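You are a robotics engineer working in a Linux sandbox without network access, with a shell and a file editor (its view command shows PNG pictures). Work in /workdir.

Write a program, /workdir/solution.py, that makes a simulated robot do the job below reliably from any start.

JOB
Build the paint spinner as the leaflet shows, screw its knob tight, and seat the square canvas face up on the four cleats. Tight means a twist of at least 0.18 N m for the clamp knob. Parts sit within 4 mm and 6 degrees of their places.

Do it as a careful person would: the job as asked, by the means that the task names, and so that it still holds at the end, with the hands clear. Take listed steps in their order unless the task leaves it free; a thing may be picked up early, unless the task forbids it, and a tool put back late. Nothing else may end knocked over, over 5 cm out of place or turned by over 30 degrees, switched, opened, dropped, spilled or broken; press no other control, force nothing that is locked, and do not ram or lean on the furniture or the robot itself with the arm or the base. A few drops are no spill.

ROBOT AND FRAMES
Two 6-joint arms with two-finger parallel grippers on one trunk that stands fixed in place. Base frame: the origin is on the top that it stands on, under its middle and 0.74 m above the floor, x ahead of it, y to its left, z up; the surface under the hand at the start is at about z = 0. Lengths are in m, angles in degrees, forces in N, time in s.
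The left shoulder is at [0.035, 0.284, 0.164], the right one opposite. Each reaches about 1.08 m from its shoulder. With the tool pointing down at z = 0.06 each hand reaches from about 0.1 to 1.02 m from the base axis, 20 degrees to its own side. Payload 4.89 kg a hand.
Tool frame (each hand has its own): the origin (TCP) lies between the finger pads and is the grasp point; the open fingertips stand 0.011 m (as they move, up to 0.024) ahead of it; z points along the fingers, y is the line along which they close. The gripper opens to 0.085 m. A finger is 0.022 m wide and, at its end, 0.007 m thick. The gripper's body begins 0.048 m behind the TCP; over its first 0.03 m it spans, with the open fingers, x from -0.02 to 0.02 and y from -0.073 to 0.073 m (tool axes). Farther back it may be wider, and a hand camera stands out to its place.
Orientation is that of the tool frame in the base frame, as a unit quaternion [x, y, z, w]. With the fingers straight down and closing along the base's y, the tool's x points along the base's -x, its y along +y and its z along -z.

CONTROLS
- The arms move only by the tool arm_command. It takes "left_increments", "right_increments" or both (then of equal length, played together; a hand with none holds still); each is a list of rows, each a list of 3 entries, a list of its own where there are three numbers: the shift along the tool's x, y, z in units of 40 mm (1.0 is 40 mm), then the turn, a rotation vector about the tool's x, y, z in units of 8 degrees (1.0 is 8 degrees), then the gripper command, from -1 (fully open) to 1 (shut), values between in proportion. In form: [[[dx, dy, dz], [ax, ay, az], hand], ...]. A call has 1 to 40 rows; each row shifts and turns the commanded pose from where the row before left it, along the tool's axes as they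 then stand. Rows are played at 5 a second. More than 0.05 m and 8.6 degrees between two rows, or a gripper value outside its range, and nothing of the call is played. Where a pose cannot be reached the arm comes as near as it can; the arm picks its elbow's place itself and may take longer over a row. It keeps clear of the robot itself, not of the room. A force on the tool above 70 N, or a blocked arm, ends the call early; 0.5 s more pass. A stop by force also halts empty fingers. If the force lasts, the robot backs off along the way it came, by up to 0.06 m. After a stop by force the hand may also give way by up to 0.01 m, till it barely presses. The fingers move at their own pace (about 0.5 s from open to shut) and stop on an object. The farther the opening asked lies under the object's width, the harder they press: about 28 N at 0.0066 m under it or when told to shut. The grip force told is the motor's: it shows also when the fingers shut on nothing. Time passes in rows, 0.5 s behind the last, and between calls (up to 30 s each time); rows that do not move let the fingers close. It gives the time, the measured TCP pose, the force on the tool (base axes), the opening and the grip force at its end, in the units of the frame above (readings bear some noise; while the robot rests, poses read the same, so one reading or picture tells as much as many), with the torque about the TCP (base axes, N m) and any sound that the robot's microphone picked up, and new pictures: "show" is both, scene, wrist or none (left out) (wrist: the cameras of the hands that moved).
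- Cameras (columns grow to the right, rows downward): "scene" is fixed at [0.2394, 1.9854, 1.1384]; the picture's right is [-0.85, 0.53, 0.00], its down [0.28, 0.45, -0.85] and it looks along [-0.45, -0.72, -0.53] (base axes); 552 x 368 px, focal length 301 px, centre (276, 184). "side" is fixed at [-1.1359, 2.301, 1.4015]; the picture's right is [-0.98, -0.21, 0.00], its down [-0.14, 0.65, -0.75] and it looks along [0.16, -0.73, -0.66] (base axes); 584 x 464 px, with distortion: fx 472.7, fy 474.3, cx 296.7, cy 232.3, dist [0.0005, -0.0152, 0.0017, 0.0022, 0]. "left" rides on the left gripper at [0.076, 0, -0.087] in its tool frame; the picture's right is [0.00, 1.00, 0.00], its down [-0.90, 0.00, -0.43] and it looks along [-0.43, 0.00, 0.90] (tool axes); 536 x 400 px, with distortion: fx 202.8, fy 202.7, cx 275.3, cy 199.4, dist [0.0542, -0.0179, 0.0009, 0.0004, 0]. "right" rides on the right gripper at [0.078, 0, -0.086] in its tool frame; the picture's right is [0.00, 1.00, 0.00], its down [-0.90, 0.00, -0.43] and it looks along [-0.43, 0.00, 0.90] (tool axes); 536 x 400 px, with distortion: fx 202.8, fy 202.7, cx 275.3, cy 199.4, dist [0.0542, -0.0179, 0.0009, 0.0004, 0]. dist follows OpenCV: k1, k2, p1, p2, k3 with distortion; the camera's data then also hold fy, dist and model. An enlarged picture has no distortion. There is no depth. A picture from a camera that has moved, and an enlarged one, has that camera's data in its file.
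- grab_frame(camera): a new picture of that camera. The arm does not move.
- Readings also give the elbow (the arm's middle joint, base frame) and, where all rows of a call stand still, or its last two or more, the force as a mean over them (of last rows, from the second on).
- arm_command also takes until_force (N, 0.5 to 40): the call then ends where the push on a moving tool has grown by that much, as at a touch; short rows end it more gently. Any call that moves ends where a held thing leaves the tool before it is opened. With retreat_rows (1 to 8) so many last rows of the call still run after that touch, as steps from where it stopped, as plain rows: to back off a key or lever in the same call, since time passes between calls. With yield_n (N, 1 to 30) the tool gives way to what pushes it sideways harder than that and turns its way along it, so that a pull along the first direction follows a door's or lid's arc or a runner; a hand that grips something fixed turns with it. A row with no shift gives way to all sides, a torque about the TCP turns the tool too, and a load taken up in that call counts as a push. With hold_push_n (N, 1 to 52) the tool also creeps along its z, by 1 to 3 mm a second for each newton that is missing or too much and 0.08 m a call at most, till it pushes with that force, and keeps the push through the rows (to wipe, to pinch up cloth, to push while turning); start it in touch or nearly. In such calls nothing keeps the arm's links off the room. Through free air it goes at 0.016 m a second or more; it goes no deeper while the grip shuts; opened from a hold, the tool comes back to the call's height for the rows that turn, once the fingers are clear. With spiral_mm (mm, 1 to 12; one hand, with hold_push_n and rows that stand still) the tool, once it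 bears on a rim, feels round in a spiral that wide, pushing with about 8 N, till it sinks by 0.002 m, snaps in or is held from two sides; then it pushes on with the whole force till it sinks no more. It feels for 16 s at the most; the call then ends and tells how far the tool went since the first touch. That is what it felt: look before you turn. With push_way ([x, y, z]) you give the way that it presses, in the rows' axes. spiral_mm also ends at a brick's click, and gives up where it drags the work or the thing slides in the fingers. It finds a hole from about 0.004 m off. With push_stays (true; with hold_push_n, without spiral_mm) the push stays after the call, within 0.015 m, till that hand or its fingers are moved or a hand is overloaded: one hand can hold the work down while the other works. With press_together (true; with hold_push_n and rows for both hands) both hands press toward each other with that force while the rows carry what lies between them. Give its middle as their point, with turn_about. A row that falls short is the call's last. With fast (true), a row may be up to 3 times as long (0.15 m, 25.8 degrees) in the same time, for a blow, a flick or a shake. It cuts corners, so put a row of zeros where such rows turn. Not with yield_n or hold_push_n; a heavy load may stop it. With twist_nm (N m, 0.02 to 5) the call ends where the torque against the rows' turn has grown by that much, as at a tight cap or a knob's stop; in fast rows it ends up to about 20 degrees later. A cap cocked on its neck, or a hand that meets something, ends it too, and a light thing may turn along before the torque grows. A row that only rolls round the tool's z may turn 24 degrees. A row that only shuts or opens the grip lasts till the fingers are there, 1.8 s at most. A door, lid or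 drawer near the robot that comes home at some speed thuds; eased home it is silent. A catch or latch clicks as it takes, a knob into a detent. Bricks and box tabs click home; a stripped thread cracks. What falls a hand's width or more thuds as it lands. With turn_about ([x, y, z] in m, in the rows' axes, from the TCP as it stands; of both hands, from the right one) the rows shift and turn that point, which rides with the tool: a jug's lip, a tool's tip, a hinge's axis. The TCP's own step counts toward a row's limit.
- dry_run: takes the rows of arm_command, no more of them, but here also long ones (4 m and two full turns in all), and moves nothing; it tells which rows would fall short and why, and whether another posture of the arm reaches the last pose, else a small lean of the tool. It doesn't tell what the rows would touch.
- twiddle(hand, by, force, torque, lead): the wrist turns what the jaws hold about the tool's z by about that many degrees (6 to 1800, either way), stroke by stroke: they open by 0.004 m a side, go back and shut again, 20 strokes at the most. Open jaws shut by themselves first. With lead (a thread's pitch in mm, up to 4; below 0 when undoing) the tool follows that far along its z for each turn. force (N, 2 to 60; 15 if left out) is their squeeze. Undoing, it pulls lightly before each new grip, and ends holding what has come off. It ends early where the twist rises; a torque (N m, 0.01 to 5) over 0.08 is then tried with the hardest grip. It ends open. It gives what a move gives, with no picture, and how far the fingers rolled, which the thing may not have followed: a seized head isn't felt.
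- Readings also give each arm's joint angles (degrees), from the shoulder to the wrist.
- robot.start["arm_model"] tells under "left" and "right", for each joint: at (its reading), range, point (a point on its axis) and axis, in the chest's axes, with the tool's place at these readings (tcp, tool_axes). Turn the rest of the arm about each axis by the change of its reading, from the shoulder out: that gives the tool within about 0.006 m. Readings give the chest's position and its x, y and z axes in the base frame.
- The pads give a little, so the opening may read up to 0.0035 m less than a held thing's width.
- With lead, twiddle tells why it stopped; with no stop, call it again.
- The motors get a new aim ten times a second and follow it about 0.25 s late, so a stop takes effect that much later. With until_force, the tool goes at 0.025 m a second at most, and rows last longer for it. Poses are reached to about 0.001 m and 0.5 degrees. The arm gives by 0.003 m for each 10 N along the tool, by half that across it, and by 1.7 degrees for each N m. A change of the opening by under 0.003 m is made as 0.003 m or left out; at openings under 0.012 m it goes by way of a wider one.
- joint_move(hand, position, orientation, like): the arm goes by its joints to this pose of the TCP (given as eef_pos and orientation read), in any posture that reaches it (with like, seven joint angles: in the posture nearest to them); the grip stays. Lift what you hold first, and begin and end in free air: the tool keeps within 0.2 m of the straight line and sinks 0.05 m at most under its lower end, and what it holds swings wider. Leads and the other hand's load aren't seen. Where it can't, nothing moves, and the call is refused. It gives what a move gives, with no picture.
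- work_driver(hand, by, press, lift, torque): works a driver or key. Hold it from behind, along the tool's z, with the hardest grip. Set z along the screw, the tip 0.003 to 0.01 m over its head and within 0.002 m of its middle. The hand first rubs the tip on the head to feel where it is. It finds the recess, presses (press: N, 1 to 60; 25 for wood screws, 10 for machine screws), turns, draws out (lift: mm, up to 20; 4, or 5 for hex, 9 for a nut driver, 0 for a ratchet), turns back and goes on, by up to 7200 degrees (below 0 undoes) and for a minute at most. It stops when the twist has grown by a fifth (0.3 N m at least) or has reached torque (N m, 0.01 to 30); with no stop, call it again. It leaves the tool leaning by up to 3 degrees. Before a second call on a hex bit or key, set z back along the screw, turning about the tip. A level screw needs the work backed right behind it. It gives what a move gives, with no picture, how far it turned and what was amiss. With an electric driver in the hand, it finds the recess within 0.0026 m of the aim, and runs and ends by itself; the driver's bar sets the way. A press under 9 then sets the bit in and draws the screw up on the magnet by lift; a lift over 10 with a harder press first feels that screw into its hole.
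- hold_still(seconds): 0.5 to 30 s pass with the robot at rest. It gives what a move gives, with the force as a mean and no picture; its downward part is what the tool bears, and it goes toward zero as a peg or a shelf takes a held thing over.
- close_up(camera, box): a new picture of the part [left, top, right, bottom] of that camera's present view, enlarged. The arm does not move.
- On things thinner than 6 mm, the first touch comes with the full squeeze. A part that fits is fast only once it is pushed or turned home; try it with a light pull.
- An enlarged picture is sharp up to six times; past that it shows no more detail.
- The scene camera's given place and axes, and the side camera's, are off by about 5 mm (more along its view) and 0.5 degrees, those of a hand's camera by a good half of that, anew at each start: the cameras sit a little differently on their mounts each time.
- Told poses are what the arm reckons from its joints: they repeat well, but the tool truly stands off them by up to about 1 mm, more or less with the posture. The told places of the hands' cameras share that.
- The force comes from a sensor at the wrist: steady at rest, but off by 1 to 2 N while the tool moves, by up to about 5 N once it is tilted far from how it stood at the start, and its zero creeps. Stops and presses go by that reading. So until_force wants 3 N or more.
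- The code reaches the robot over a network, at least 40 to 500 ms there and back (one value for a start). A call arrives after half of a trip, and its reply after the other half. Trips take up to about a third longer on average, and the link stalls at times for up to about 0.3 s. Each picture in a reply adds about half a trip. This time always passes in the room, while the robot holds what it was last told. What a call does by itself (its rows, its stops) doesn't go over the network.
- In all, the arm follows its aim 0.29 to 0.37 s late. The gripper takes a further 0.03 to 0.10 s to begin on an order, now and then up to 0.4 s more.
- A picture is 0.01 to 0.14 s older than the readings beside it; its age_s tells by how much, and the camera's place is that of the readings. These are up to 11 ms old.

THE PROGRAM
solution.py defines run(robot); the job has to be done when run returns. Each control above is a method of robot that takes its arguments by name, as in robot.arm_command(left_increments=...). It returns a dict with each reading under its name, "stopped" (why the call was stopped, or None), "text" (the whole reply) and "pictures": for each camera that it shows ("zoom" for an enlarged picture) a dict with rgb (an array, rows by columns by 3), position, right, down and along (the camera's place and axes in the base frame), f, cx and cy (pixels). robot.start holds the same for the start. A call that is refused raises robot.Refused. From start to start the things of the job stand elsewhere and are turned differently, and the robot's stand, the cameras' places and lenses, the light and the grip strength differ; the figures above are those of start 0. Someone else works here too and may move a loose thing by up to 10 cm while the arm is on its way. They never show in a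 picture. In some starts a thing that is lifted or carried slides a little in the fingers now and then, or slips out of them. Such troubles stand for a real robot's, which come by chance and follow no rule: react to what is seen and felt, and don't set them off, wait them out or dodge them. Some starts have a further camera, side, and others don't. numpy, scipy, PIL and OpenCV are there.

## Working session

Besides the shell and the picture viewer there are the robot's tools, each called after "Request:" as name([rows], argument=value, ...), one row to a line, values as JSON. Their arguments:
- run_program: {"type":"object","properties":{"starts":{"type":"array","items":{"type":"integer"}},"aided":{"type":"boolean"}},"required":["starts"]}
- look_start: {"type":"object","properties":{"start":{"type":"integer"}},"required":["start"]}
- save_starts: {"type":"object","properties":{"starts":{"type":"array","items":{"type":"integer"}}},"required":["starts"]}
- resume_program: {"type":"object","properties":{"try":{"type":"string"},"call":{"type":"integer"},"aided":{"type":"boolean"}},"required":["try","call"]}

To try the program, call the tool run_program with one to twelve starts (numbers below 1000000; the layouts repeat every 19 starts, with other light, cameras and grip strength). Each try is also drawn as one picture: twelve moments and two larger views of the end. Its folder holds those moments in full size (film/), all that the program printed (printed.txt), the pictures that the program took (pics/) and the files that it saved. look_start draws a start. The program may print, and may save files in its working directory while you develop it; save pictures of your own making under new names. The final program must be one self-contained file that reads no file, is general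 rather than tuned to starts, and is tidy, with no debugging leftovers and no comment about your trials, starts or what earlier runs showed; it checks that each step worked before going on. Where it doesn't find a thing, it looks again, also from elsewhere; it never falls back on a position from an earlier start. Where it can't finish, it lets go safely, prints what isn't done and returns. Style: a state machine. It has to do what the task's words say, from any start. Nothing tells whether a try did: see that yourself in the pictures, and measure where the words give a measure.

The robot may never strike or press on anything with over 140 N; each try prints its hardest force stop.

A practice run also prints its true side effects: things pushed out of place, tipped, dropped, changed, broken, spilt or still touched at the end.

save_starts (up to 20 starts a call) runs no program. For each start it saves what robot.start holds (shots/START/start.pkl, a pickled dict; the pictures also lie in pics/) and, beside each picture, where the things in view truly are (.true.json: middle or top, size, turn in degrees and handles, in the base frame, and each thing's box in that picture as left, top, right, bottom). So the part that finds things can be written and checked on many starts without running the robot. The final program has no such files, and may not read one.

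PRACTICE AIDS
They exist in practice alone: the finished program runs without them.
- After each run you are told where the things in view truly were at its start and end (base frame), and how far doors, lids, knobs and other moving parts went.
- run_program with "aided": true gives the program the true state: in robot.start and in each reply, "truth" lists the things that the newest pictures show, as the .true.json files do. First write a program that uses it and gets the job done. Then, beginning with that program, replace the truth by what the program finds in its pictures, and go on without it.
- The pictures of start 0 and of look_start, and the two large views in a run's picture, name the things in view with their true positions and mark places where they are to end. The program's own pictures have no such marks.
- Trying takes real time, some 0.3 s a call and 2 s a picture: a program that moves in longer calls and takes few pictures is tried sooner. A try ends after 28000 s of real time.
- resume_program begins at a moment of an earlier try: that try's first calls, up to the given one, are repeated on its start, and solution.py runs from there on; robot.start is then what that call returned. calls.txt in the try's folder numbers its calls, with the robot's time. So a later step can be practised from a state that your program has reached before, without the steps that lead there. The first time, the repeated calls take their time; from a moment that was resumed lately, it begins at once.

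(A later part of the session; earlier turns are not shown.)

```bash
cd /workdir && cat src/a_head.py src/b_arm.py src/c_cam.py
```

```text
"""Builds the paint spinner of the leaflet, tightens its knob and seats the canvas on the cleats.

Poses are 4 x 4 matrices in the base frame, lengths are in metres, angles in degrees.  A part's own
frame has its origin in the middle of its underside and z pointing up, as it sits in the spinner.
"""
import functools
import itertools
from typing import NamedTuple

import cv2
import numpy as np
from scipy.optimize import least_squares
from scipy.spatial import ConvexHull
from scipy.spatial.distance import cdist
from scipy.spatial.transform import Rotation

MM = 0.001
UP = np.array([0.0, 0.0, 1.0])


class Trouble(Exception):
    """A step did not work out."""


class Dropped(Trouble):
    """The held part has left the fingers."""


# ---------------------------------------------------------------------------------------- geometry

def unit(v):
    v = np.asarray(v, float)
    return v / np.maximum(np.linalg.norm(v, axis=-1, keepdims=True), 1e-12)


def norm(v):
    return float(np.linalg.norm(v))


def pose(position=(0, 0, 0), rotation=np.eye(3)):
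    result = np.eye(4)
    result[:3, :3], result[:3, 3] = rotation, position
    return result


def inverse(t):
    return pose(-t[:3, :3].T @ t[:3, 3], t[:3, :3].T)


def apply(t, points):
    return np.asarray(points, float) @ t[:3, :3].T + t[:3, 3]


def shifted(t, by):
    return pose(t[:3, 3] + by, t[:3, :3])


def turn(vector):
    """The rotation matrix of a rotation vector given in degrees."""
    return cv2.Rodrigues(np.radians(np.asarray(vector, float)))[0]


def turn_vector(rotation):
    return Rotation.from_matrix(rotation).as_rotvec(degrees=True)


def heading(azimuth):
    return np.array([np.cos(np.radians(azimuth)), np.sin(np.radians(azimuth)), 0.0])


def azimuth_of(v):
    return float(np.degrees(np.arctan2(v[1], v[0])))


def angle_between(a, b):
    return float(np.degrees(np.arccos(np.clip(unit(a) @ unit(b), -1, 1))))


def swing(a, b):
    """The shortest rotation that takes direction a to direction b."""
    axis = np.cross(a, b)
    return turn(unit(axis if norm(axis) > 1e-9 else (1, 0, 0)) * angle_between(a, b))


def wrap(angle, period=360.0):
    return (angle + period / 2) % period - period / 2


def upright(position, yaw=0.0):
    return pose(position, turn((0, 0, yaw)))


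def tilt_of(t):
    return angle_between(t[:3, 2], UP)


def yaw_of(t):
    return azimuth_of(t[:3, 0])


def tool_down(yaw=0.0, pitch=0.0):
    """Fingers down, the camera looking toward `yaw`; `pitch` swings the fingertips that way too."""
    return turn((0, 0, yaw)) @ turn((0, -pitch, 0)) @ np.diag([-1.0, 1.0, -1.0])


# -------------------------------------------------------------------------------------------- arms

FULL_OPENING = 0.085
JOINTS = (0, 1, 3, 4, 5, 6)         # of the seven that are told, the third does not move


def fingertip_reach(opening):
    """How far the fingertips stand ahead of the TCP; they swing forward as they close."""
    return float(np.interp(opening, (0, 0.015, 0.03, 0.045, 0.06, 0.072, 0.085),
                           (0.024, 0.0243, 0.0237, 0.022, 0.0192, 0.016, 0.0112)))


class Kinematics:
    """Closed-form model of one six-joint arm, with its lengths taken from the robot's arm model."""

    def __init__(self, model, chest):
        points, axes = np.array(model["point"]) + chest, np.array(model["axis"])
        across = axes[1]
        self.side = -np.sign(axes[0][2])
        self.base = points[0]
        self.upper = norm(np.cross(points[3] - points[1], across))
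        self.fore = norm(np.cross(points[4] - points[3], across))
        self.offset = abs((points[5] - points[0]) @ across)
        self.wrist = abs((points[6] - points[5]) @ axes[5])
        self.hand = abs((np.array(model["tcp"]) + chest - points[5]) @ axes[6])
        self.limits = np.array(model["range"])[list(JOINTS)]

    def _plane(self, first_joint):
        ahead = heading(-self.side * first_joint)
        return ahead, self.side * np.array([ahead[1], -ahead[0], 0.0])

    def _chain(self, q):
        ahead, inward = self._plane(q[0])
        lift, bend, pitch, roll = np.radians([q[1], q[1] + q[2], q[1] + q[2] - q[3], q[4]])
        elbow = self.base + self.upper * (np.cos(lift) * UP + np.sin(lift) * ahead)
        wrist = elbow + self.fore * (np.cos(bend) * UP + np.sin(bend) * ahead)
        link = np.cos(pitch) * ahead - np.sin(pitch) * UP
        along = np.cos(roll) * inward - np.sin(roll) * (np.cos(pitch) * UP + np.sin(pitch) * ahead)
        return inward, elbow, wrist, link, along

    def forward(self, q):
        inward, _, wrist, link, along = self._chain(q)
        x = turn(-self.side * q[5] * along) @ -link
        position = wrist + self.offset * inward + self.wrist * link + self.hand * along
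        return pose(position, np.column_stack([x, np.cross(along, x), along]))

    def solve(self, tool, branch=1, margin=4.0):
        """Joint angles with the elbow up and the fifth joint of the sign `branch`, or None."""
        along = tool[:3, 2]
        centre = tool[:3, 3] - self.hand * along - self.base
        radius = norm(centre[:2])
        if radius < self.offset + 0.03:
            return None
        first = wrap(-self.side * azimuth_of(centre) - np.degrees(np.arcsin(self.offset / radius)))
        ahead, inward = self._plane(first)
        pitch = np.arctan2(-branch * along @ ahead, -branch * along[2])
        link = np.cos(pitch) * ahead - np.sin(pitch) * UP
        wrist = centre - self.wrist * link
        out, up = wrist @ ahead, wrist[2]
        cosine = (out ** 2 + up ** 2 - self.upper ** 2 - self.fore ** 2) / (2 * self.upper * self.fore)
        if abs(cosine) > 0.985:
            return None
        bend = np.arccos(cosine)
        lift = np.arctan2(out, up) - np.arctan2(self.fore * np.sin(bend), self.upper + self.fore * cosine)
        roll = branch * np.arccos(np.clip(along @ inward, -1, 1))
        last = -self.side * np.arctan2(link @ tool[:3, 1], -link @ tool[:3, 0])
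        q = np.r_[first, np.degrees([lift, bend, lift + bend - pitch, roll, last])]
        q[3] = self.limits[3, 0] + (q[3] - self.limits[3, 0]) % 360
        within = np.all(q > self.limits[:, 0] + margin) and np.all(q < self.limits[:, 1] - margin)
        return q if within else None

    def spheres(self, q):
        """The links as rows of (x, y, z, radius): those up to the elbow, and those beyond it."""
        inward, elbow, wrist, link, along = self._chain(q)
        second = wrist + self.offset * inward
        third = second + self.wrist * link

        def rods(*ends):
            return np.vstack([np.c_[np.linspace(a, b, n), np.full(n, r)] for a, b, n, r in ends])

        inner = rods((self.base * (1, 1, 0), self.base + 0.02 * UP, 5, 0.068),
                     (self.base, self.base + 0.16 * inward, 5, 0.064),
                     (self.base + 0.138 * inward, elbow + 0.138 * inward, 11, 0.054),
                     (elbow, elbow + 0.16 * inward, 4, 0.064))
        outer = rods((elbow, wrist, 11, 0.045), (wrist - 0.02 * inward, second, 5, 0.043),
                     (second - 0.025 * link, third, 4, 0.043), (third - 0.025 * along, third + 0.14 * along, 6, 0.043))
        return inner, outer


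class Arm:
    """One arm: its readings, the pose that it was last told, and its basic moves."""

    def __init__(self, rig, name):
        self.rig, self.name = rig, name
        start = rig.robot.start
        self.model = Kinematics(start["arm_model"][name], np.array(start["chest position"]))
        self.aim = self.tool
        self.opening = self.width
        self.load = None            # the part in the fingers
        self.grip = None            # its pose in the tool frame
        self.camera = Camera(self, start["pictures"][name])

    def _reading(self, key):
        return self.rig.readings[f"{self.name}_{key}"]

    @property
    def tool(self):
        return pose(self._reading("eef_pos"), Rotation.from_quat(self._reading("orientation")).as_matrix())

    @property
    def joints(self):
        return np.array(self._reading("joint angles"))[list(JOINTS)]

    @property
    def branch(self):
        return 1 if self.joints[4] >= 0 else -1

    @property
    def force(self):
        return np.array(self._reading("contact_force"))

    @property
    def torque(self):
        return np.array(self._reading("ft_torque"))

    @property
    def width(self):
        return self._reading("width")

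    @property
    def other(self):
        return next(arm for arm in self.rig.arms if arm is not self)

    def _rows(self, poses):
        jaws = float(np.clip(1 - 2 * self.opening / FULL_OPENING, -1, 1))
        steps = [inverse(a) @ b for a, b in zip([self.aim] + poses, poses)]
        return [[(s[:3, 3] / 0.04).tolist(), (turn_vector(s[:3, :3]) / 8).tolist(), jaws] for s in steps]

    def _divide(self, waypoints, step):
        poses, last = [], self.aim
        for goal in waypoints:
            shift, spin = goal[:3, 3] - last[:3, 3], turn_vector(last[:3, :3].T @ goal[:3, :3])
            count = max(1, int(np.ceil(max(norm(shift) / step, norm(spin) / 8) - 1e-6)))
            poses += [pose(last[:3, 3] + shift * k, last[:3, :3] @ turn(spin * k))
                      for k in np.arange(1, count + 1) / count]
            last = goal
        return poses

    def move(self, *waypoints, step=0.03, **options):
        """Goes straight from waypoint to waypoint; tells whether something stopped the tool."""
        poses = self._divide(waypoints, step)
        for first in range(0, len(poses), 40):
            chunk = poses[first:first + 40]
            reply = self.rig.call("arm_command", **{f"{self.name}_increments": self._rows(chunk)}, **options)
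            short = "out of reach" in reply["text"]
            self.aim = self.tool if reply["stopped"] or short else chunk[-1]
            if "hold_push_n" in options:
                self.aim = shifted(self.aim, UP * (self.tool[2, 3] - self.aim[2, 3]))
            self.check_load()
            if short:
                raise Trouble(f"the {self.name} arm cannot reach its pose")
            if reply["stopped"]:
                return True
        return False

    def glide(self, *waypoints, step=0.03):
        """A move through free air, which nothing should stop."""
        if self.move(*waypoints, step=step):
            raise Trouble(f"the {self.name} arm was stopped on its way")
        self._rein_in(0.001, 0.5)

    def _rein_in(self, slack, angle_slack):
        """Keeps the reckoned aim within the given slack of where the tool is read to be."""
        shift = self.tool[:3, 3] - self.aim[:3, 3]
        spin = turn_vector(self.tool[:3, :3] @ self.aim[:3, :3].T)
        shift, spin = shift * (np.abs(shift) > slack), spin * (np.abs(spin) > angle_slack)
        shift, spin = shift - 0.3 * slack * np.sign(shift), spin - 0.3 * angle_slack * np.sign(spin)
        self.aim = pose(self.aim[:3, 3] + shift, turn(spin) @ self.aim[:3, :3])
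        return bool(shift.any() or spin.any())

    def settle(self, goal, step=0.015):
        """Goes to a pose in free air as exactly as the arm's steps allow."""
        for _ in range(3):
            if self.move(goal, goal, goal, step=step):
                raise Trouble(f"the {self.name} arm was stopped on its way")
            if not self._rein_in(0.00065, 0.4):
                break

    def jaws(self, opening):
        self.opening = opening
        self.move(self.aim)

    def steady_force(self):
        self.rig.call("hold_still", seconds=0.6)
        self.check_load()
        return self.force

    def check_load(self):
        if self.load is not None and self.width < 0.004:
            raise Dropped(f"the {self.load.name} slipped out of the fingers")


class Rig:
    """The robot with its newest readings."""

    def __init__(self, robot):
        self.robot = robot
        self.readings = robot.start
        self.left, self.right = self.arms = [Arm(self, "left"), Arm(self, "right")]

    def call(self, control, **arguments):
        try:
            reply = getattr(self.robot, control)(**arguments)
        except self.robot.Refused as refusal:
            raise Trouble(f"{control} was refused: {refusal}") from None
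        if "left_eef_pos" in reply:
            self.readings = reply
        return reply


# ----------------------------------------------------------------------------------------- cameras

ANY_HUE = (-60, 300)
COLOURS = {                         # ranges of hue, saturation and value
    "red": ((-20, 18), (0.47, 1), (0.1, 1)), "teal": ((135, 196), (0.2, 1), (0.08, 1)),
    "blue": ((198, 228), (0.16, 0.7), (0.1, 0.65)), "yellow": ((39, 62), (0.6, 1), (0.3, 1)),
    "wood": ((24, 43), (0.29, 0.6), (0.2, 1)), "brass": ((33, 65), (0.27, 1), (0.12, 1)),
    "white": (ANY_HUE, (0, 0.28), (0.4, 1)), "grey": (ANY_HUE, (0, 0.3), (0.2, 1)),
    "black": (ANY_HUE, (0, 0.36), (0, 0.58))}


def contrast(rgb, blur):
    """How brightness and colour change across and down a picture, in units of its own grain."""
    tones = cv2.GaussianBlur(np.log(np.float32(rgb) + 12), (0, 0), blur)
    tones = cv2.transform(tones, blur * np.array([[0.3, 0.4, 0.3], [1, -1, 0], [0.4, 0.4, -0.8]]))
    across, down = (cv2.Scharr(tones, -1, dx, 1 - dx) / 12.8 for dx in (1, 0))
    grain = float(1.5 * np.sqrt(np.percentile((across[::3, ::3] ** 2 + down[::3, ::3] ** 2).sum(2), 35)) + 0.02)
    return across / grain, down / grain


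def edge_directions(across, down):
    """Cosine and sine of twice each edge's direction; they fade where there is no edge."""
    doubled = np.dstack([(across ** 2 - down ** 2).sum(2), 2 * (across * down).sum(2)])
    return doubled / ((across ** 2 + down ** 2).sum(2, keepdims=True) + 12)


def told_pose(picture):
    axes = np.column_stack([picture["right"], picture["down"], picture["along"]])
    return pose(picture["position"], Rotation.from_matrix(axes).as_matrix())


class View:
    """An enlarged, undistorted picture of a hand camera, with the hand's state when it was taken."""

    def __init__(self, camera, picture, opening):
        self.camera = camera
        self.rgb = np.ascontiguousarray(picture["rgb"], np.uint8)
        self.focal, self.centre = picture["f"], np.array([picture["cx"], picture["cy"]]) - 0.5
        self.told = told_pose(picture)
        self.tool = self.told @ inverse(camera.mount)
        self.fingers = fingers_at(self.tool, opening)
        self._slopes = {}

    @property
    def pose(self):
        return self.told @ self.camera.correction

    @property
    def eye(self):
        return self.pose[:3, 3]

    def project(self, points):
        local = apply(inverse(self.pose), points)
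        return self.centre + self.focal * local[..., :2] / np.maximum(local[..., 2:], 1e-4)

    def on_level(self, pixels, z):
        """Where the rays through these pixels meet the level plane at height z."""
        flat = (np.asarray(pixels, float) - self.centre) / self.focal
        rays = np.concatenate([flat, np.ones_like(flat[..., :1])], -1) @ self.pose[:3, :3].T
        return self.eye + rays * (z - self.eye[2]) / np.minimum(rays[..., 2:], -1e-3)

    def inside(self, pixels, border=2):
        size = np.array(self.rgb.shape[1::-1])
        return np.all((pixels > border) & (pixels < size - 1 - border), axis=-1)

    def pixel_size(self, point):
        return max(apply(inverse(self.pose), point)[2], 0.03) / self.focal

    def slopes(self, blur):
        level = int(np.clip(round(2 * np.log2(blur)), 0, 5))
        if level not in self._slopes:
            self._slopes[level] = contrast(self.rgb, 2 ** (level / 2))
        return self._slopes[level]

    def hsv(self):
        hsv = cv2.cvtColor(cv2.GaussianBlur(np.float32(self.rgb) / 255, (0, 0), 0.9), cv2.COLOR_RGB2HSV)
        hsv[..., 0] = (hsv[..., 0] + 60) % 360 - 60
        return hsv

    def rings(self):
        return ring_hints(self)

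    def mask(self, colour):
        low, high = np.float32(COLOURS[colour]).T
        return cv2.inRange(self.hsv, low, high) // 255


class Camera:
    """A hand camera; `correction` is how it truly sits on its mount."""

    def __init__(self, arm, picture):
        self.arm = arm
        self.mount = inverse(arm.tool) @ told_pose(picture)
        self.correction = np.eye(4)
        self.size = np.array(picture["rgb"].shape[1::-1])
        self.focal, self.centre = picture["f"], np.array([picture["cx"], picture["cy"]])
        self.radial = np.asarray(picture.get("dist", (0, 0)))[:2]

    def _enlarge(self, middle, share):
        half = self.size * np.clip(share, 1 / 6, 0.98) / 2
        middle = np.clip(middle, half, self.size - half)
        box = [int(round(v)) for v in (*(middle - half), *(middle + half))]
        reply = self.arm.rig.call("close_up", camera=self.arm.name, box=box)
        return View(self, reply["pictures"]["zoom"], self.arm.width)

    def look_at(self, points, margin=0.008):
        """A view that just takes in these points and a margin around them."""
        local = apply(inverse(self.arm.tool @ self.mount @ self.correction), np.atleast_2d(points))
        depth = np.maximum(local[:, 2:], 0.03)
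        flat = local[:, :2] / depth
        r2 = np.minimum((flat ** 2).sum(1, keepdims=True), 2.5)
        pixels = self.centre + self.focal * flat * (1 + self.radial[0] * r2 + self.radial[1] * r2 ** 2)
        pad = self.focal * margin / depth
        low, high = np.clip((pixels - pad).min(0), 0, self.size), np.clip((pixels + pad).max(0), 0, self.size)
        return self._enlarge((low + high) / 2, ((high - low) / self.size).max())

    def look_wide(self):
        """A view of the widest stretch that the fingers leave free."""
        return self._enlarge(np.array([self.centre[0], 0]), 0.58)
```

```bash
cd /workdir && cat src/d_shapes.py src/e_fit.py
```

```text
# ------------------------------------------------------------------------------------------ shapes

class Solid:
    """A convex body, given by its corners."""

    def __init__(self, corners):
        hull = ConvexHull(corners)
        self.corners, self.triangles = hull.points[hull.vertices], hull.points[hull.simplices]
        self.planes = hull.equations[np.unique(hull.equations.round(4), axis=0, return_index=True)[1]]
        self.middle = (self.corners.min(0) + self.corners.max(0)) / 2
        self.radius = np.linalg.norm(self.corners - self.middle, axis=1).max()

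    def distance(self, points):
        """A lower bound of each point's distance; it is negative inside."""
        return (points @ self.planes[:, :3].T + self.planes[:, 3]).max(1)

    def hides(self, points, eye, grown):
        """Which points the body, grown all round by so much, hides from the eye."""
        here = points @ self.planes[:, :3].T + self.planes[:, 3] - grown
        slope = self.planes[:, :3] @ eye + self.planes[:, 3] - grown - here
        crossing = -here / np.where(np.abs(slope) < 1e-12, 1e-12, slope)
        enters = np.where(slope <= -1e-12, crossing, 0).max(1, initial=0)
        return enters < np.where(slope > -1e-12, crossing, 1).min(1, initial=1)

    def edges(self):
        touches = np.abs(self.corners @ self.planes[:, :3].T + self.planes[:, 3]) < 1e-6
        return [(self.corners[a], self.corners[b]) for a, b in itertools.combinations(range(len(touches)), 2)
                if (touches[a] & touches[b]).sum() >= 2]

    def skin(self, spacing):
        """Points all over the surface."""
        points = [self.corners]
        for a, b, c in self.triangles:
            n = int(np.ceil(max(norm(b - a), norm(c - a), norm(c - b)) / spacing * 1.3))
            i, j = np.nonzero(np.add.outer(np.arange(n + 1), np.arange(n + 1)) <= n)
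            points.append(a + np.outer(i / n, b - a) + np.outer(j / n, c - a))
        points = np.vstack(points)
        return points[np.unique(np.round(points / (0.7 * spacing)), axis=0, return_index=True)[1]]


def block(xs, ys, zs):
    """A box between the given bounds, in millimetres like the solids below."""
    return Solid(np.array(list(itertools.product(xs, ys, zs))) * MM)


def prism(outline, ends, axis=2):
    return Solid(np.array([np.insert(np.array(corner, float), axis, end) for corner in outline for end in ends]) * MM)


def lathe(profile, at=(0, 0), sides=24):
    """A turned body; the profile lists (radius, height)."""
    rim = np.array([heading(a) for a in np.arange(sides) * 360 / sides])
    return Solid(np.vstack([rim * r + (*at, z) for r, z in profile]) * MM)


class Shape:
    """A rigid thing as convex solids, with the edges that show in pictures.

    `turned` are profiles about its z axis, `blocks` solids with sharp edges, `bulk` solids whose
    edges do not show; `rings` (x, radius, z) and `lines` are further edges, all in millimetres.
    """

    def __init__(self, name, colour=None, turned=(), blocks=(), bulk=(), rings=(), lines=(), symmetry=0):
        self.name, self.colour, self.symmetry = name, colour, symmetry
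        self.solids = [lathe(profile) for profile in turned] + list(blocks) + list(bulk)
        self.corners = np.vstack([solid.corners for solid in self.solids])
        self.middle = (self.corners.min(0) + self.corners.max(0)) / 2
        self.height = self.corners[:, 2].max()
        self.radius = np.linalg.norm(self.corners - self.middle, axis=1).max()
        spacing = np.clip(self.radius / 14, 1.5 * MM, 4 * MM)
        points, tangents, flanks = [np.empty((0, 3))], [np.empty((0, 3))], [np.empty((0, 3))]
        for x, r, z in np.array(list(rings) + [(0, *p) for profile in turned for p in profile]).reshape(-1, 3) * MM:
            count = max(16, int(2 * np.pi * r / spacing))
            rim = np.array([heading(a) for a in np.arange(count) * 360 / count])
            points.append(rim * r + (x, 0, z))
            tangents.append(np.cross(UP, rim))
        for a, b in [edge for solid in blocks for edge in solid.edges()] + list(np.array(lines) * MM):
            points.append(self._spread(a, b, spacing))
            tangents.append(np.tile(unit(b - a), (len(points[-1]), 1)))
        for profile in turned:
            for a, b in zip(np.array(profile[:-1]) * MM, np.array(profile[1:]) * MM):
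                along = self._spread(a, b, spacing)
                flanks.append(np.c_[along, np.full(len(along), (b[0] - a[0]) / (b[1] - a[1]))])
        self.points, self.tangents, self.flanks = np.vstack(points), np.vstack(tangents), np.vstack(flanks)

    @staticmethod
    def _spread(a, b, spacing):
        count = int(round(norm(b - a) / spacing))
        return a + np.outer((np.arange(count) + 0.5) / max(count, 1), b - a)

    def skin(self):
        return np.vstack([solid.skin(0.012 if self.radius > 0.06 else 0.008) for solid in self.solids])

    def outline(self, eye):
        """The points of its edges that show from this eye, and the edges' directions, in its frame."""
        r, z, slope = self.flanks.T
        cosine = (r + slope * (eye[2] - z)) / max(norm(eye[:2]), 1e-6)
        r, z, slope, cosine = (np.tile(v[np.abs(cosine) < 0.95], 2) for v in (r, z, slope, cosine))
        angle = np.arctan2(eye[1], eye[0]) + np.arccos(cosine) * np.repeat((-1, 1), len(r) // 2)
        rim = np.c_[np.cos(angle), np.sin(angle), 0 * angle]
        points = np.vstack([self.points, rim * r[:, None] + np.outer(z, UP)])
        tangents = np.vstack([self.tangents, unit(rim * slope[:, None] + UP)])
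        shows = ~self.hides(points, eye, -0.06 * MM)
        return points[shows], tangents[shows]

    def hides(self, points, eye, grown):
        hidden, rays = np.zeros(len(points), bool), unit(points - eye)
        for solid in self.solids:
            to = solid.middle - eye
            near = ~hidden & (to @ to - (rays @ to) ** 2 < (solid.radius + 2 * abs(grown)) ** 2)
            if near.any():
                hidden[near] = solid.hides(points[near], eye, grown)
        return hidden

    def distance(self, points):
        return np.min([solid.distance(points) for solid in self.solids], axis=0)


CLEAT_HOLE = 68.6 * MM              # from the middle of an arm to its second hole
ARM_HOLES = (47.6, 68.6, 89.6, 110.6)
THREAD_PITCH = 1.25                 # mm


def arm_shape(name, colour, notch_up):
    low, high = (0, 6) if notch_up else (6, 12)
    face = 12 if notch_up else 0
    sides = [((-122, 12 - face), (122, 12 - face)), ((-11.5, 6), (11.5, 6))]
    sides += [((s * x, z), (s * x2, z2)) for s in (-1, 1)
              for x, z, x2, z2 in ((11.5, face, 122, face), (122, 0, 122, 12), (11.5, 6, 11.5, face))]
    lines = [((x, y, z), (x2, y, z2)) for y in (-11, 11) for (x, z), (x2, z2) in sides]
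    lines += [((s * x, -11, z), (s * x, 11, z)) for s in (-1, 1) for x, z in ((122, 0), (122, 12), (11.5, face))]
    return Shape(name, colour, symmetry=180, lines=lines,
                 bulk=[block((-122, -11.5), (-11, 11), (0, 12)), block((11.5, 122), (-11, 11), (0, 12)),
                       block((-12, 12), (-11, 11), (low, high))],
                 rings=[(s * x, r, z) for s in (-1, 1) for x in ARM_HOLES for r, z in ((5.5, 12), (4.3, 0))]
                 + [(0, 4.5, high), (0, 5.7, low)])


def square(half, z):
    corners = [(-half, -half, z), (half, -half, z), (half, half, z), (-half, half, z)]
    return list(zip(corners, corners[1:] + corners[:1]))


FOOT = Shape("foot", "blue", turned=[[(67.5, 0), (67.5, 7), (30, 19)], [(17, 19), (17, 24)],
                                     [(6, 24), (6, 54.5), (4.5, 56)]])
SPINDLE_TIP = Shape("spindle", turned=[[(6, 54.5), (4.5, 56)]])
BEARING = Shape("bearing", "grey", turned=[[(15.9, 0), (15.9, 10)]],
                rings=[(0, 7.2, 0), (0, 15.9, 3.4), (0, 15.9, 6.6), (0, 7.2, 10)])
LUG = np.array([(x, y, z) for near, z in ((11.5, 32), (11.5, 39.7), (13.3, 42.5))
                for x, y in ((near, near), (near, 26.1), (26.1, near))]) * MM
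HUB = Shape("hub", "teal", symmetry=90, rings=[(0, 7.5, 0)],
            turned=[[(14.8, 0), (14.8, 25.5)], [(29, 25.5), (29, 32)], [(4, 32), (4, 58.5), (3.1, 59.5)]],
            blocks=[Solid(LUG * (a, b, 1)) for a in (-1, 1) for b in (-1, 1)])
LOWER_ARM = arm_shape("lower arm", "white", notch_up=True)
UPPER_ARM = arm_shape("upper arm", "yellow", notch_up=False)
WASHER = Shape("washer", "brass", turned=[[(15.5, 0), (15.5, 4)]], rings=[(0, 4.7, 0), (0, 4.7, 4)])
KNOB = Shape("knob", "black", turned=[[(9, 0), (9, 4)], [(17.5, 4), (17.5, 16)]], rings=[(0, 5.2, 0), (0, 4.1, 16)])
CLEAT = Shape("cleat", "red", turned=[[(2.5, 0), (3.9, 1.7), (3.9, 11)], [(9.3, 11), (9.3, 34.3)],
                                      [(13.4, 34.3), (13.4, 38.3)], [(4.9, 38.3), (4.9, 45.3), (2.1, 48.3)]])
CANVAS = Shape("canvas", "white", symmetry=90, blocks=[block((-75.6, 75.6), (-75.6, 75.6), (0, 17))],
               lines=square(55, 0))

BOARD_SIZE = np.array([330, 820, 9]) * MM
WASHER_STAND = np.array([-110, -180, 17]) * MM
RACK = pose(np.array([93.5, -250, 85]) * MM, turn((0, -90, 0)))       # how the board's rack holds the canvas
BOARD = Shape("board", blocks=[block((-165, 165), (-410, 410), (0, 9))],
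              bulk=[lathe([(12.5, 9), (12.5, 21)], (-30, y), 8) for y in (-170, -225, -280, -335)]
              + [lathe([(6, 9), (6, 34)], (-100, 290), 8), lathe([(11, 9), (11, 17), (3, 28)], (-110, -180), 8)]
              + [block((x, x + 8), (-300, -200), (9, 34)) for x in (67.5, 94.5)])
LEAFLETS = Shape("leaflets", bulk=[prism([(168, 0), (168, 8), (345, 270), (385, 270), (385, 0)], (-275, 760), axis=1)])
ROOM = Shape("room", bulk=[block((-450, 400), (-800, 900), (-500, 0)), block((375, 900), (-1500, 1500), (0, 1500)),
                           block((-1200, 900), (-1300, -745), (0, 1500))])
MAST = Shape("camera mast", bulk=[lathe([(48, 0), (48, 45), (35, 95)], sides=12), block((-75, 88), (-32, 32), (90, 135)),
                                  prism([(-22, 100), (28, 100), (-90, 950), (-150, 950)], (-24, 24), axis=1)])


@functools.cache
def finger_shape(opening):
    """The fingers and the palm in the tool frame, opened to so many whole millimetres."""
    half, tip = opening / 2, fingertip_reach(opening * MM) / MM
    knuckle = np.interp(opening, (0, 45, 85), (62, 68, 69)), np.interp(opening, (0, 45, 85), (-69, -80, -93))
    pad = [(half, tip), (half + 7.5, tip), (half + 7.5, tip - 38), (half, tip - 38)]
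    joint = [(half + y, tip - z) for y, z in ((2, 20), (9, 20), (31, 46), (31, 56), (2, 52))]
    link = [(half + 2, tip - 39), (half + 13, tip - 39), (half + 14, tip - 48), (19, -82), (6, -76)]
    lever = [(half + 19, tip - 50), (half + 31, tip - 50), knuckle, (30, -92), (30, -76)]
    fingers = [prism([(side * y, z) for y, z in outline], (-x, x), axis=0)
               for side in (-1, 1) for outline, x in ((pad, 11), (joint, 13.5), (link, 19.5), (lever, 14))]
    return Shape("fingers", bulk=fingers + [block((-35, 35), (-39, 39), (-105, -68))])


WRIST = Shape("wrist and camera", bulk=[
    lathe([(40, -160), (40, -95)], sides=12), block((-57, -36), (-18, 18), (-124, -75)),
    prism([(62, -92), (88, -78), (102, -104), (38, -134), (38, -116)], (-15, 15), axis=1)])


class Thing:
    """A shape at a pose; the pose is None while it is not known."""

    def __init__(self, shape, place=None):
        self.shape, self.name, self.pose = shape, shape.name, place

    @property
    def middle(self):
        return apply(self.pose, self.shape.middle)

    @property
    def corners(self):
        return apply(self.pose, self.shape.corners)

    def hides(self, points, eye, grown=0.7 * MM):
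        back = inverse(self.pose)
        return self.shape.hides(apply(back, points), apply(back, eye), grown)

    def distance(self, points):
        return self.shape.distance(apply(inverse(self.pose), points))


def fingers_at(tool, opening):
    return Thing(finger_shape(int(np.clip(round(opening / MM), 0, 85))), tool)


# ---------------------------------------------------------------------------- fitting shapes to views

def sample(image, pixels):
    grid = np.ascontiguousarray(pixels, np.float32)
    return cv2.remap(image, grid, None, cv2.INTER_LINEAR, borderMode=cv2.BORDER_CONSTANT)


def showing(view, shape, place, screens=()):
    """The edge points of a shape that show in a view, their pixels, and the edges' normals there."""
    points, tangents = shape.outline(apply(inverse(place), view.eye))
    points, tangents = apply(place, points), tangents @ place[:3, :3].T
    pixels = view.project(points)
    keep = view.inside(pixels)
    for screen in (view.fingers, *screens):
        keep[keep] = ~screen.hides(points[keep], view.eye)
    along = unit(view.project(points[keep] + 1e-4 * tangents[keep]) - pixels[keep])
    return points[keep], pixels[keep], along[:, ::-1] * (1, -1)


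def nearest_edges(view, pixels, normals, reach):
    """How far along each normal the likeliest edge lies, in pixels, and how sure it is (0 to 1)."""
    blur = max(1.0, reach / 5)
    offsets = np.linspace(-reach - 1, reach + 1, 2 * int(reach / blur * 1.3 + 2) + 1)
    across, down = (sample(slope, pixels[:, None] + offsets[:, None] * normals[:, None]) for slope in view.slopes(blur))
    nx, ny = normals[:, :1, None], normals[:, 1:, None]
    step, skew = np.linalg.norm(across * nx + down * ny, axis=2), np.linalg.norm(down * nx - across * ny, axis=2)
    before, here, after = step[:, :-2], step[:, 1:-1], step[:, 2:]
    strength = np.maximum(here - 1.5 * skew[:, 1:-1] - 0.6, 0) * (here > before) * (here >= after)
    sureness = strength / (strength + 1.5)
    best = np.arange(len(pixels)), np.argmax(sureness * np.exp(-(offsets[1:-1] / reach) ** 2), axis=1)
    between = (after - before)[best] / np.maximum(2 * (2 * here - before - after)[best], 1e-6)
    return offsets[1:-1][best[1]] + np.clip(between, -0.5, 0.5) * (offsets[1] - offsets[0]), sureness[best]


def edge_planes(view, shape, place, screens, reach):
    """Edge points, the planes through the eye in which they are seen to lie, and the sureness."""
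    points, pixels, normals = showing(view, shape, place, screens)
    if len(points) < 4:
        return np.empty((0, 3)), np.empty((0, 4)), np.empty(0)
    offsets, sureness = nearest_edges(view, pixels, normals, max(2.5, reach / view.pixel_size(points.mean(0))))
    level = ((pixels - view.centre) * normals).sum(1) + offsets
    planes = unit(np.c_[normals, -level / view.focal]) @ view.pose[:3, :3].T
    return points, np.c_[planes, -planes @ view.eye], sureness


class Fit:
    """Where a shape fits the edges in some views, and the `share` of its edges that lie on theirs.

    `leeway` tells how far it may plausibly be from the guess: three shifts and three turns, along
    and about the columns of `axes`.
    """

    def __init__(self, views, shape, guess, leeway, screens=(), reach=1.5 * MM, axes=np.eye(3)):
        self.pose = guess
        pivot = apply(guess, shape.middle)
        scale = np.kron(np.eye(2), axes) * np.r_[leeway[:3], np.radians(leeway[3:])]
        finest = max(0.45 * MM, 2 * min(view.pixel_size(pivot) for view in views))
        change = np.zeros(6)
        for span in (*np.geomspace(max(reach, finest), finest, 4 + int(reach / (1.5 * MM))), finest):
            found = [edge_planes(view, shape, self.pose, screens, span) for view in views]
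            points, planes, sureness = (np.concatenate(column) for column in zip(*found))
            points = apply(inverse(self.pose), points)
            for _ in range(4):
                placed = apply(self.pose, points)
                misses = (placed * planes[:, :3]).sum(1) + planes[:, 3]
                weights = sureness / (1 + (3 * misses / span) ** 2) * 400 / finest ** 2 / max(len(points), 100)
                slopes = np.c_[planes[:, :3], np.cross(placed - apply(self.pose, shape.middle), planes[:, :3])] @ scale
                change -= np.linalg.solve(slopes.T * weights @ slopes + np.eye(6), slopes.T @ (weights * misses) + change)
                shift, spin = np.split(scale @ change, 2)
                self.pose = pose(pivot + shift, turn(np.degrees(spin))) @ shifted(guess, -pivot)
        self.count = len(points)
        self.share = float(np.sum(np.minimum(3 * sureness, 1) * np.exp(-(misses / finest) ** 2)) / max(len(points), 30))


def search(view, shape, guesses, reach, screens=(), keep=1, level=True):
    """Shifts each guess by up to `reach` to where its edges run like the picture's; gives the best."""
    middle = apply(guesses[0], shape.middle)
    cell = max(1.0, max(0.6 * MM, reach / 25) / view.pixel_size(middle))
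    steps = int(np.ceil(reach / view.pixel_size(middle) / cell))
    runs = cv2.resize(edge_directions(*view.slopes(0.6 * cell)), None, None, 1 / cell, 1 / cell, cv2.INTER_AREA)
    runs = np.pad(runs.transpose(2, 0, 1), ((0, 0), (steps, steps + 2), (steps, steps + 2)))
    windows = np.lib.stride_tricks.sliding_window_view(runs, (2 * steps + 1,) * 2, axis=(1, 2))
    results = []
    for guess in guesses:
        _, pixels, normals = showing(view, shape, guess, screens)
        column, row = ((pixels + 0.5) / cell).astype(int).T
        nx, ny = np.float32(normals.T)
        score = np.tensordot(np.array([nx ** 2 - ny ** 2, 2 * nx * ny]), windows[:, row, column]) / max(len(nx), 30)
        offset = (np.array(np.unravel_index(score.argmax(), score.shape))[::-1] - steps) * cell
        middle = apply(guess, shape.middle)
        if level:
            shift = view.on_level(view.project(middle) + offset, middle[2]) - middle
        else:
            shift = view.pose[:3, :2] @ offset * view.pixel_size(middle)
        results.append((score.max(), shifted(guess, shift)))
    return [place for _, place in sorted(results, key=lambda result: -result[0])[:keep]]


def silhouette(view, thing):
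    mask = np.zeros(view.rgb.shape[:2], np.uint8)
    for solid in thing.shape.solids:
        pixels = np.clip(view.project(apply(thing.pose, solid.corners)), -5000, 5000)
        cv2.fillConvexPoly(mask, cv2.convexHull(np.int32(pixels.round())), 1)
    return mask


def merit(view, shape, fit, screens=()):
    """How well a fit is borne out (0 to 1): by its edges, its colour, and how much of it shows."""
    area = silhouette(view, Thing(shape, fit.pose))
    for screen in (view.fingers, *screens):
        area[silhouette(view, screen) > 0] = 0
    coloured = (area & view.mask(shape.colour)).sum() / max(area.sum(), 1)
    shown = fit.count / max(len(shape.outline(apply(inverse(fit.pose), view.eye))[0]), 1)
    return fit.share * min(1.0, coloured / 0.55) * min(1.0, shown / 0.6)
```

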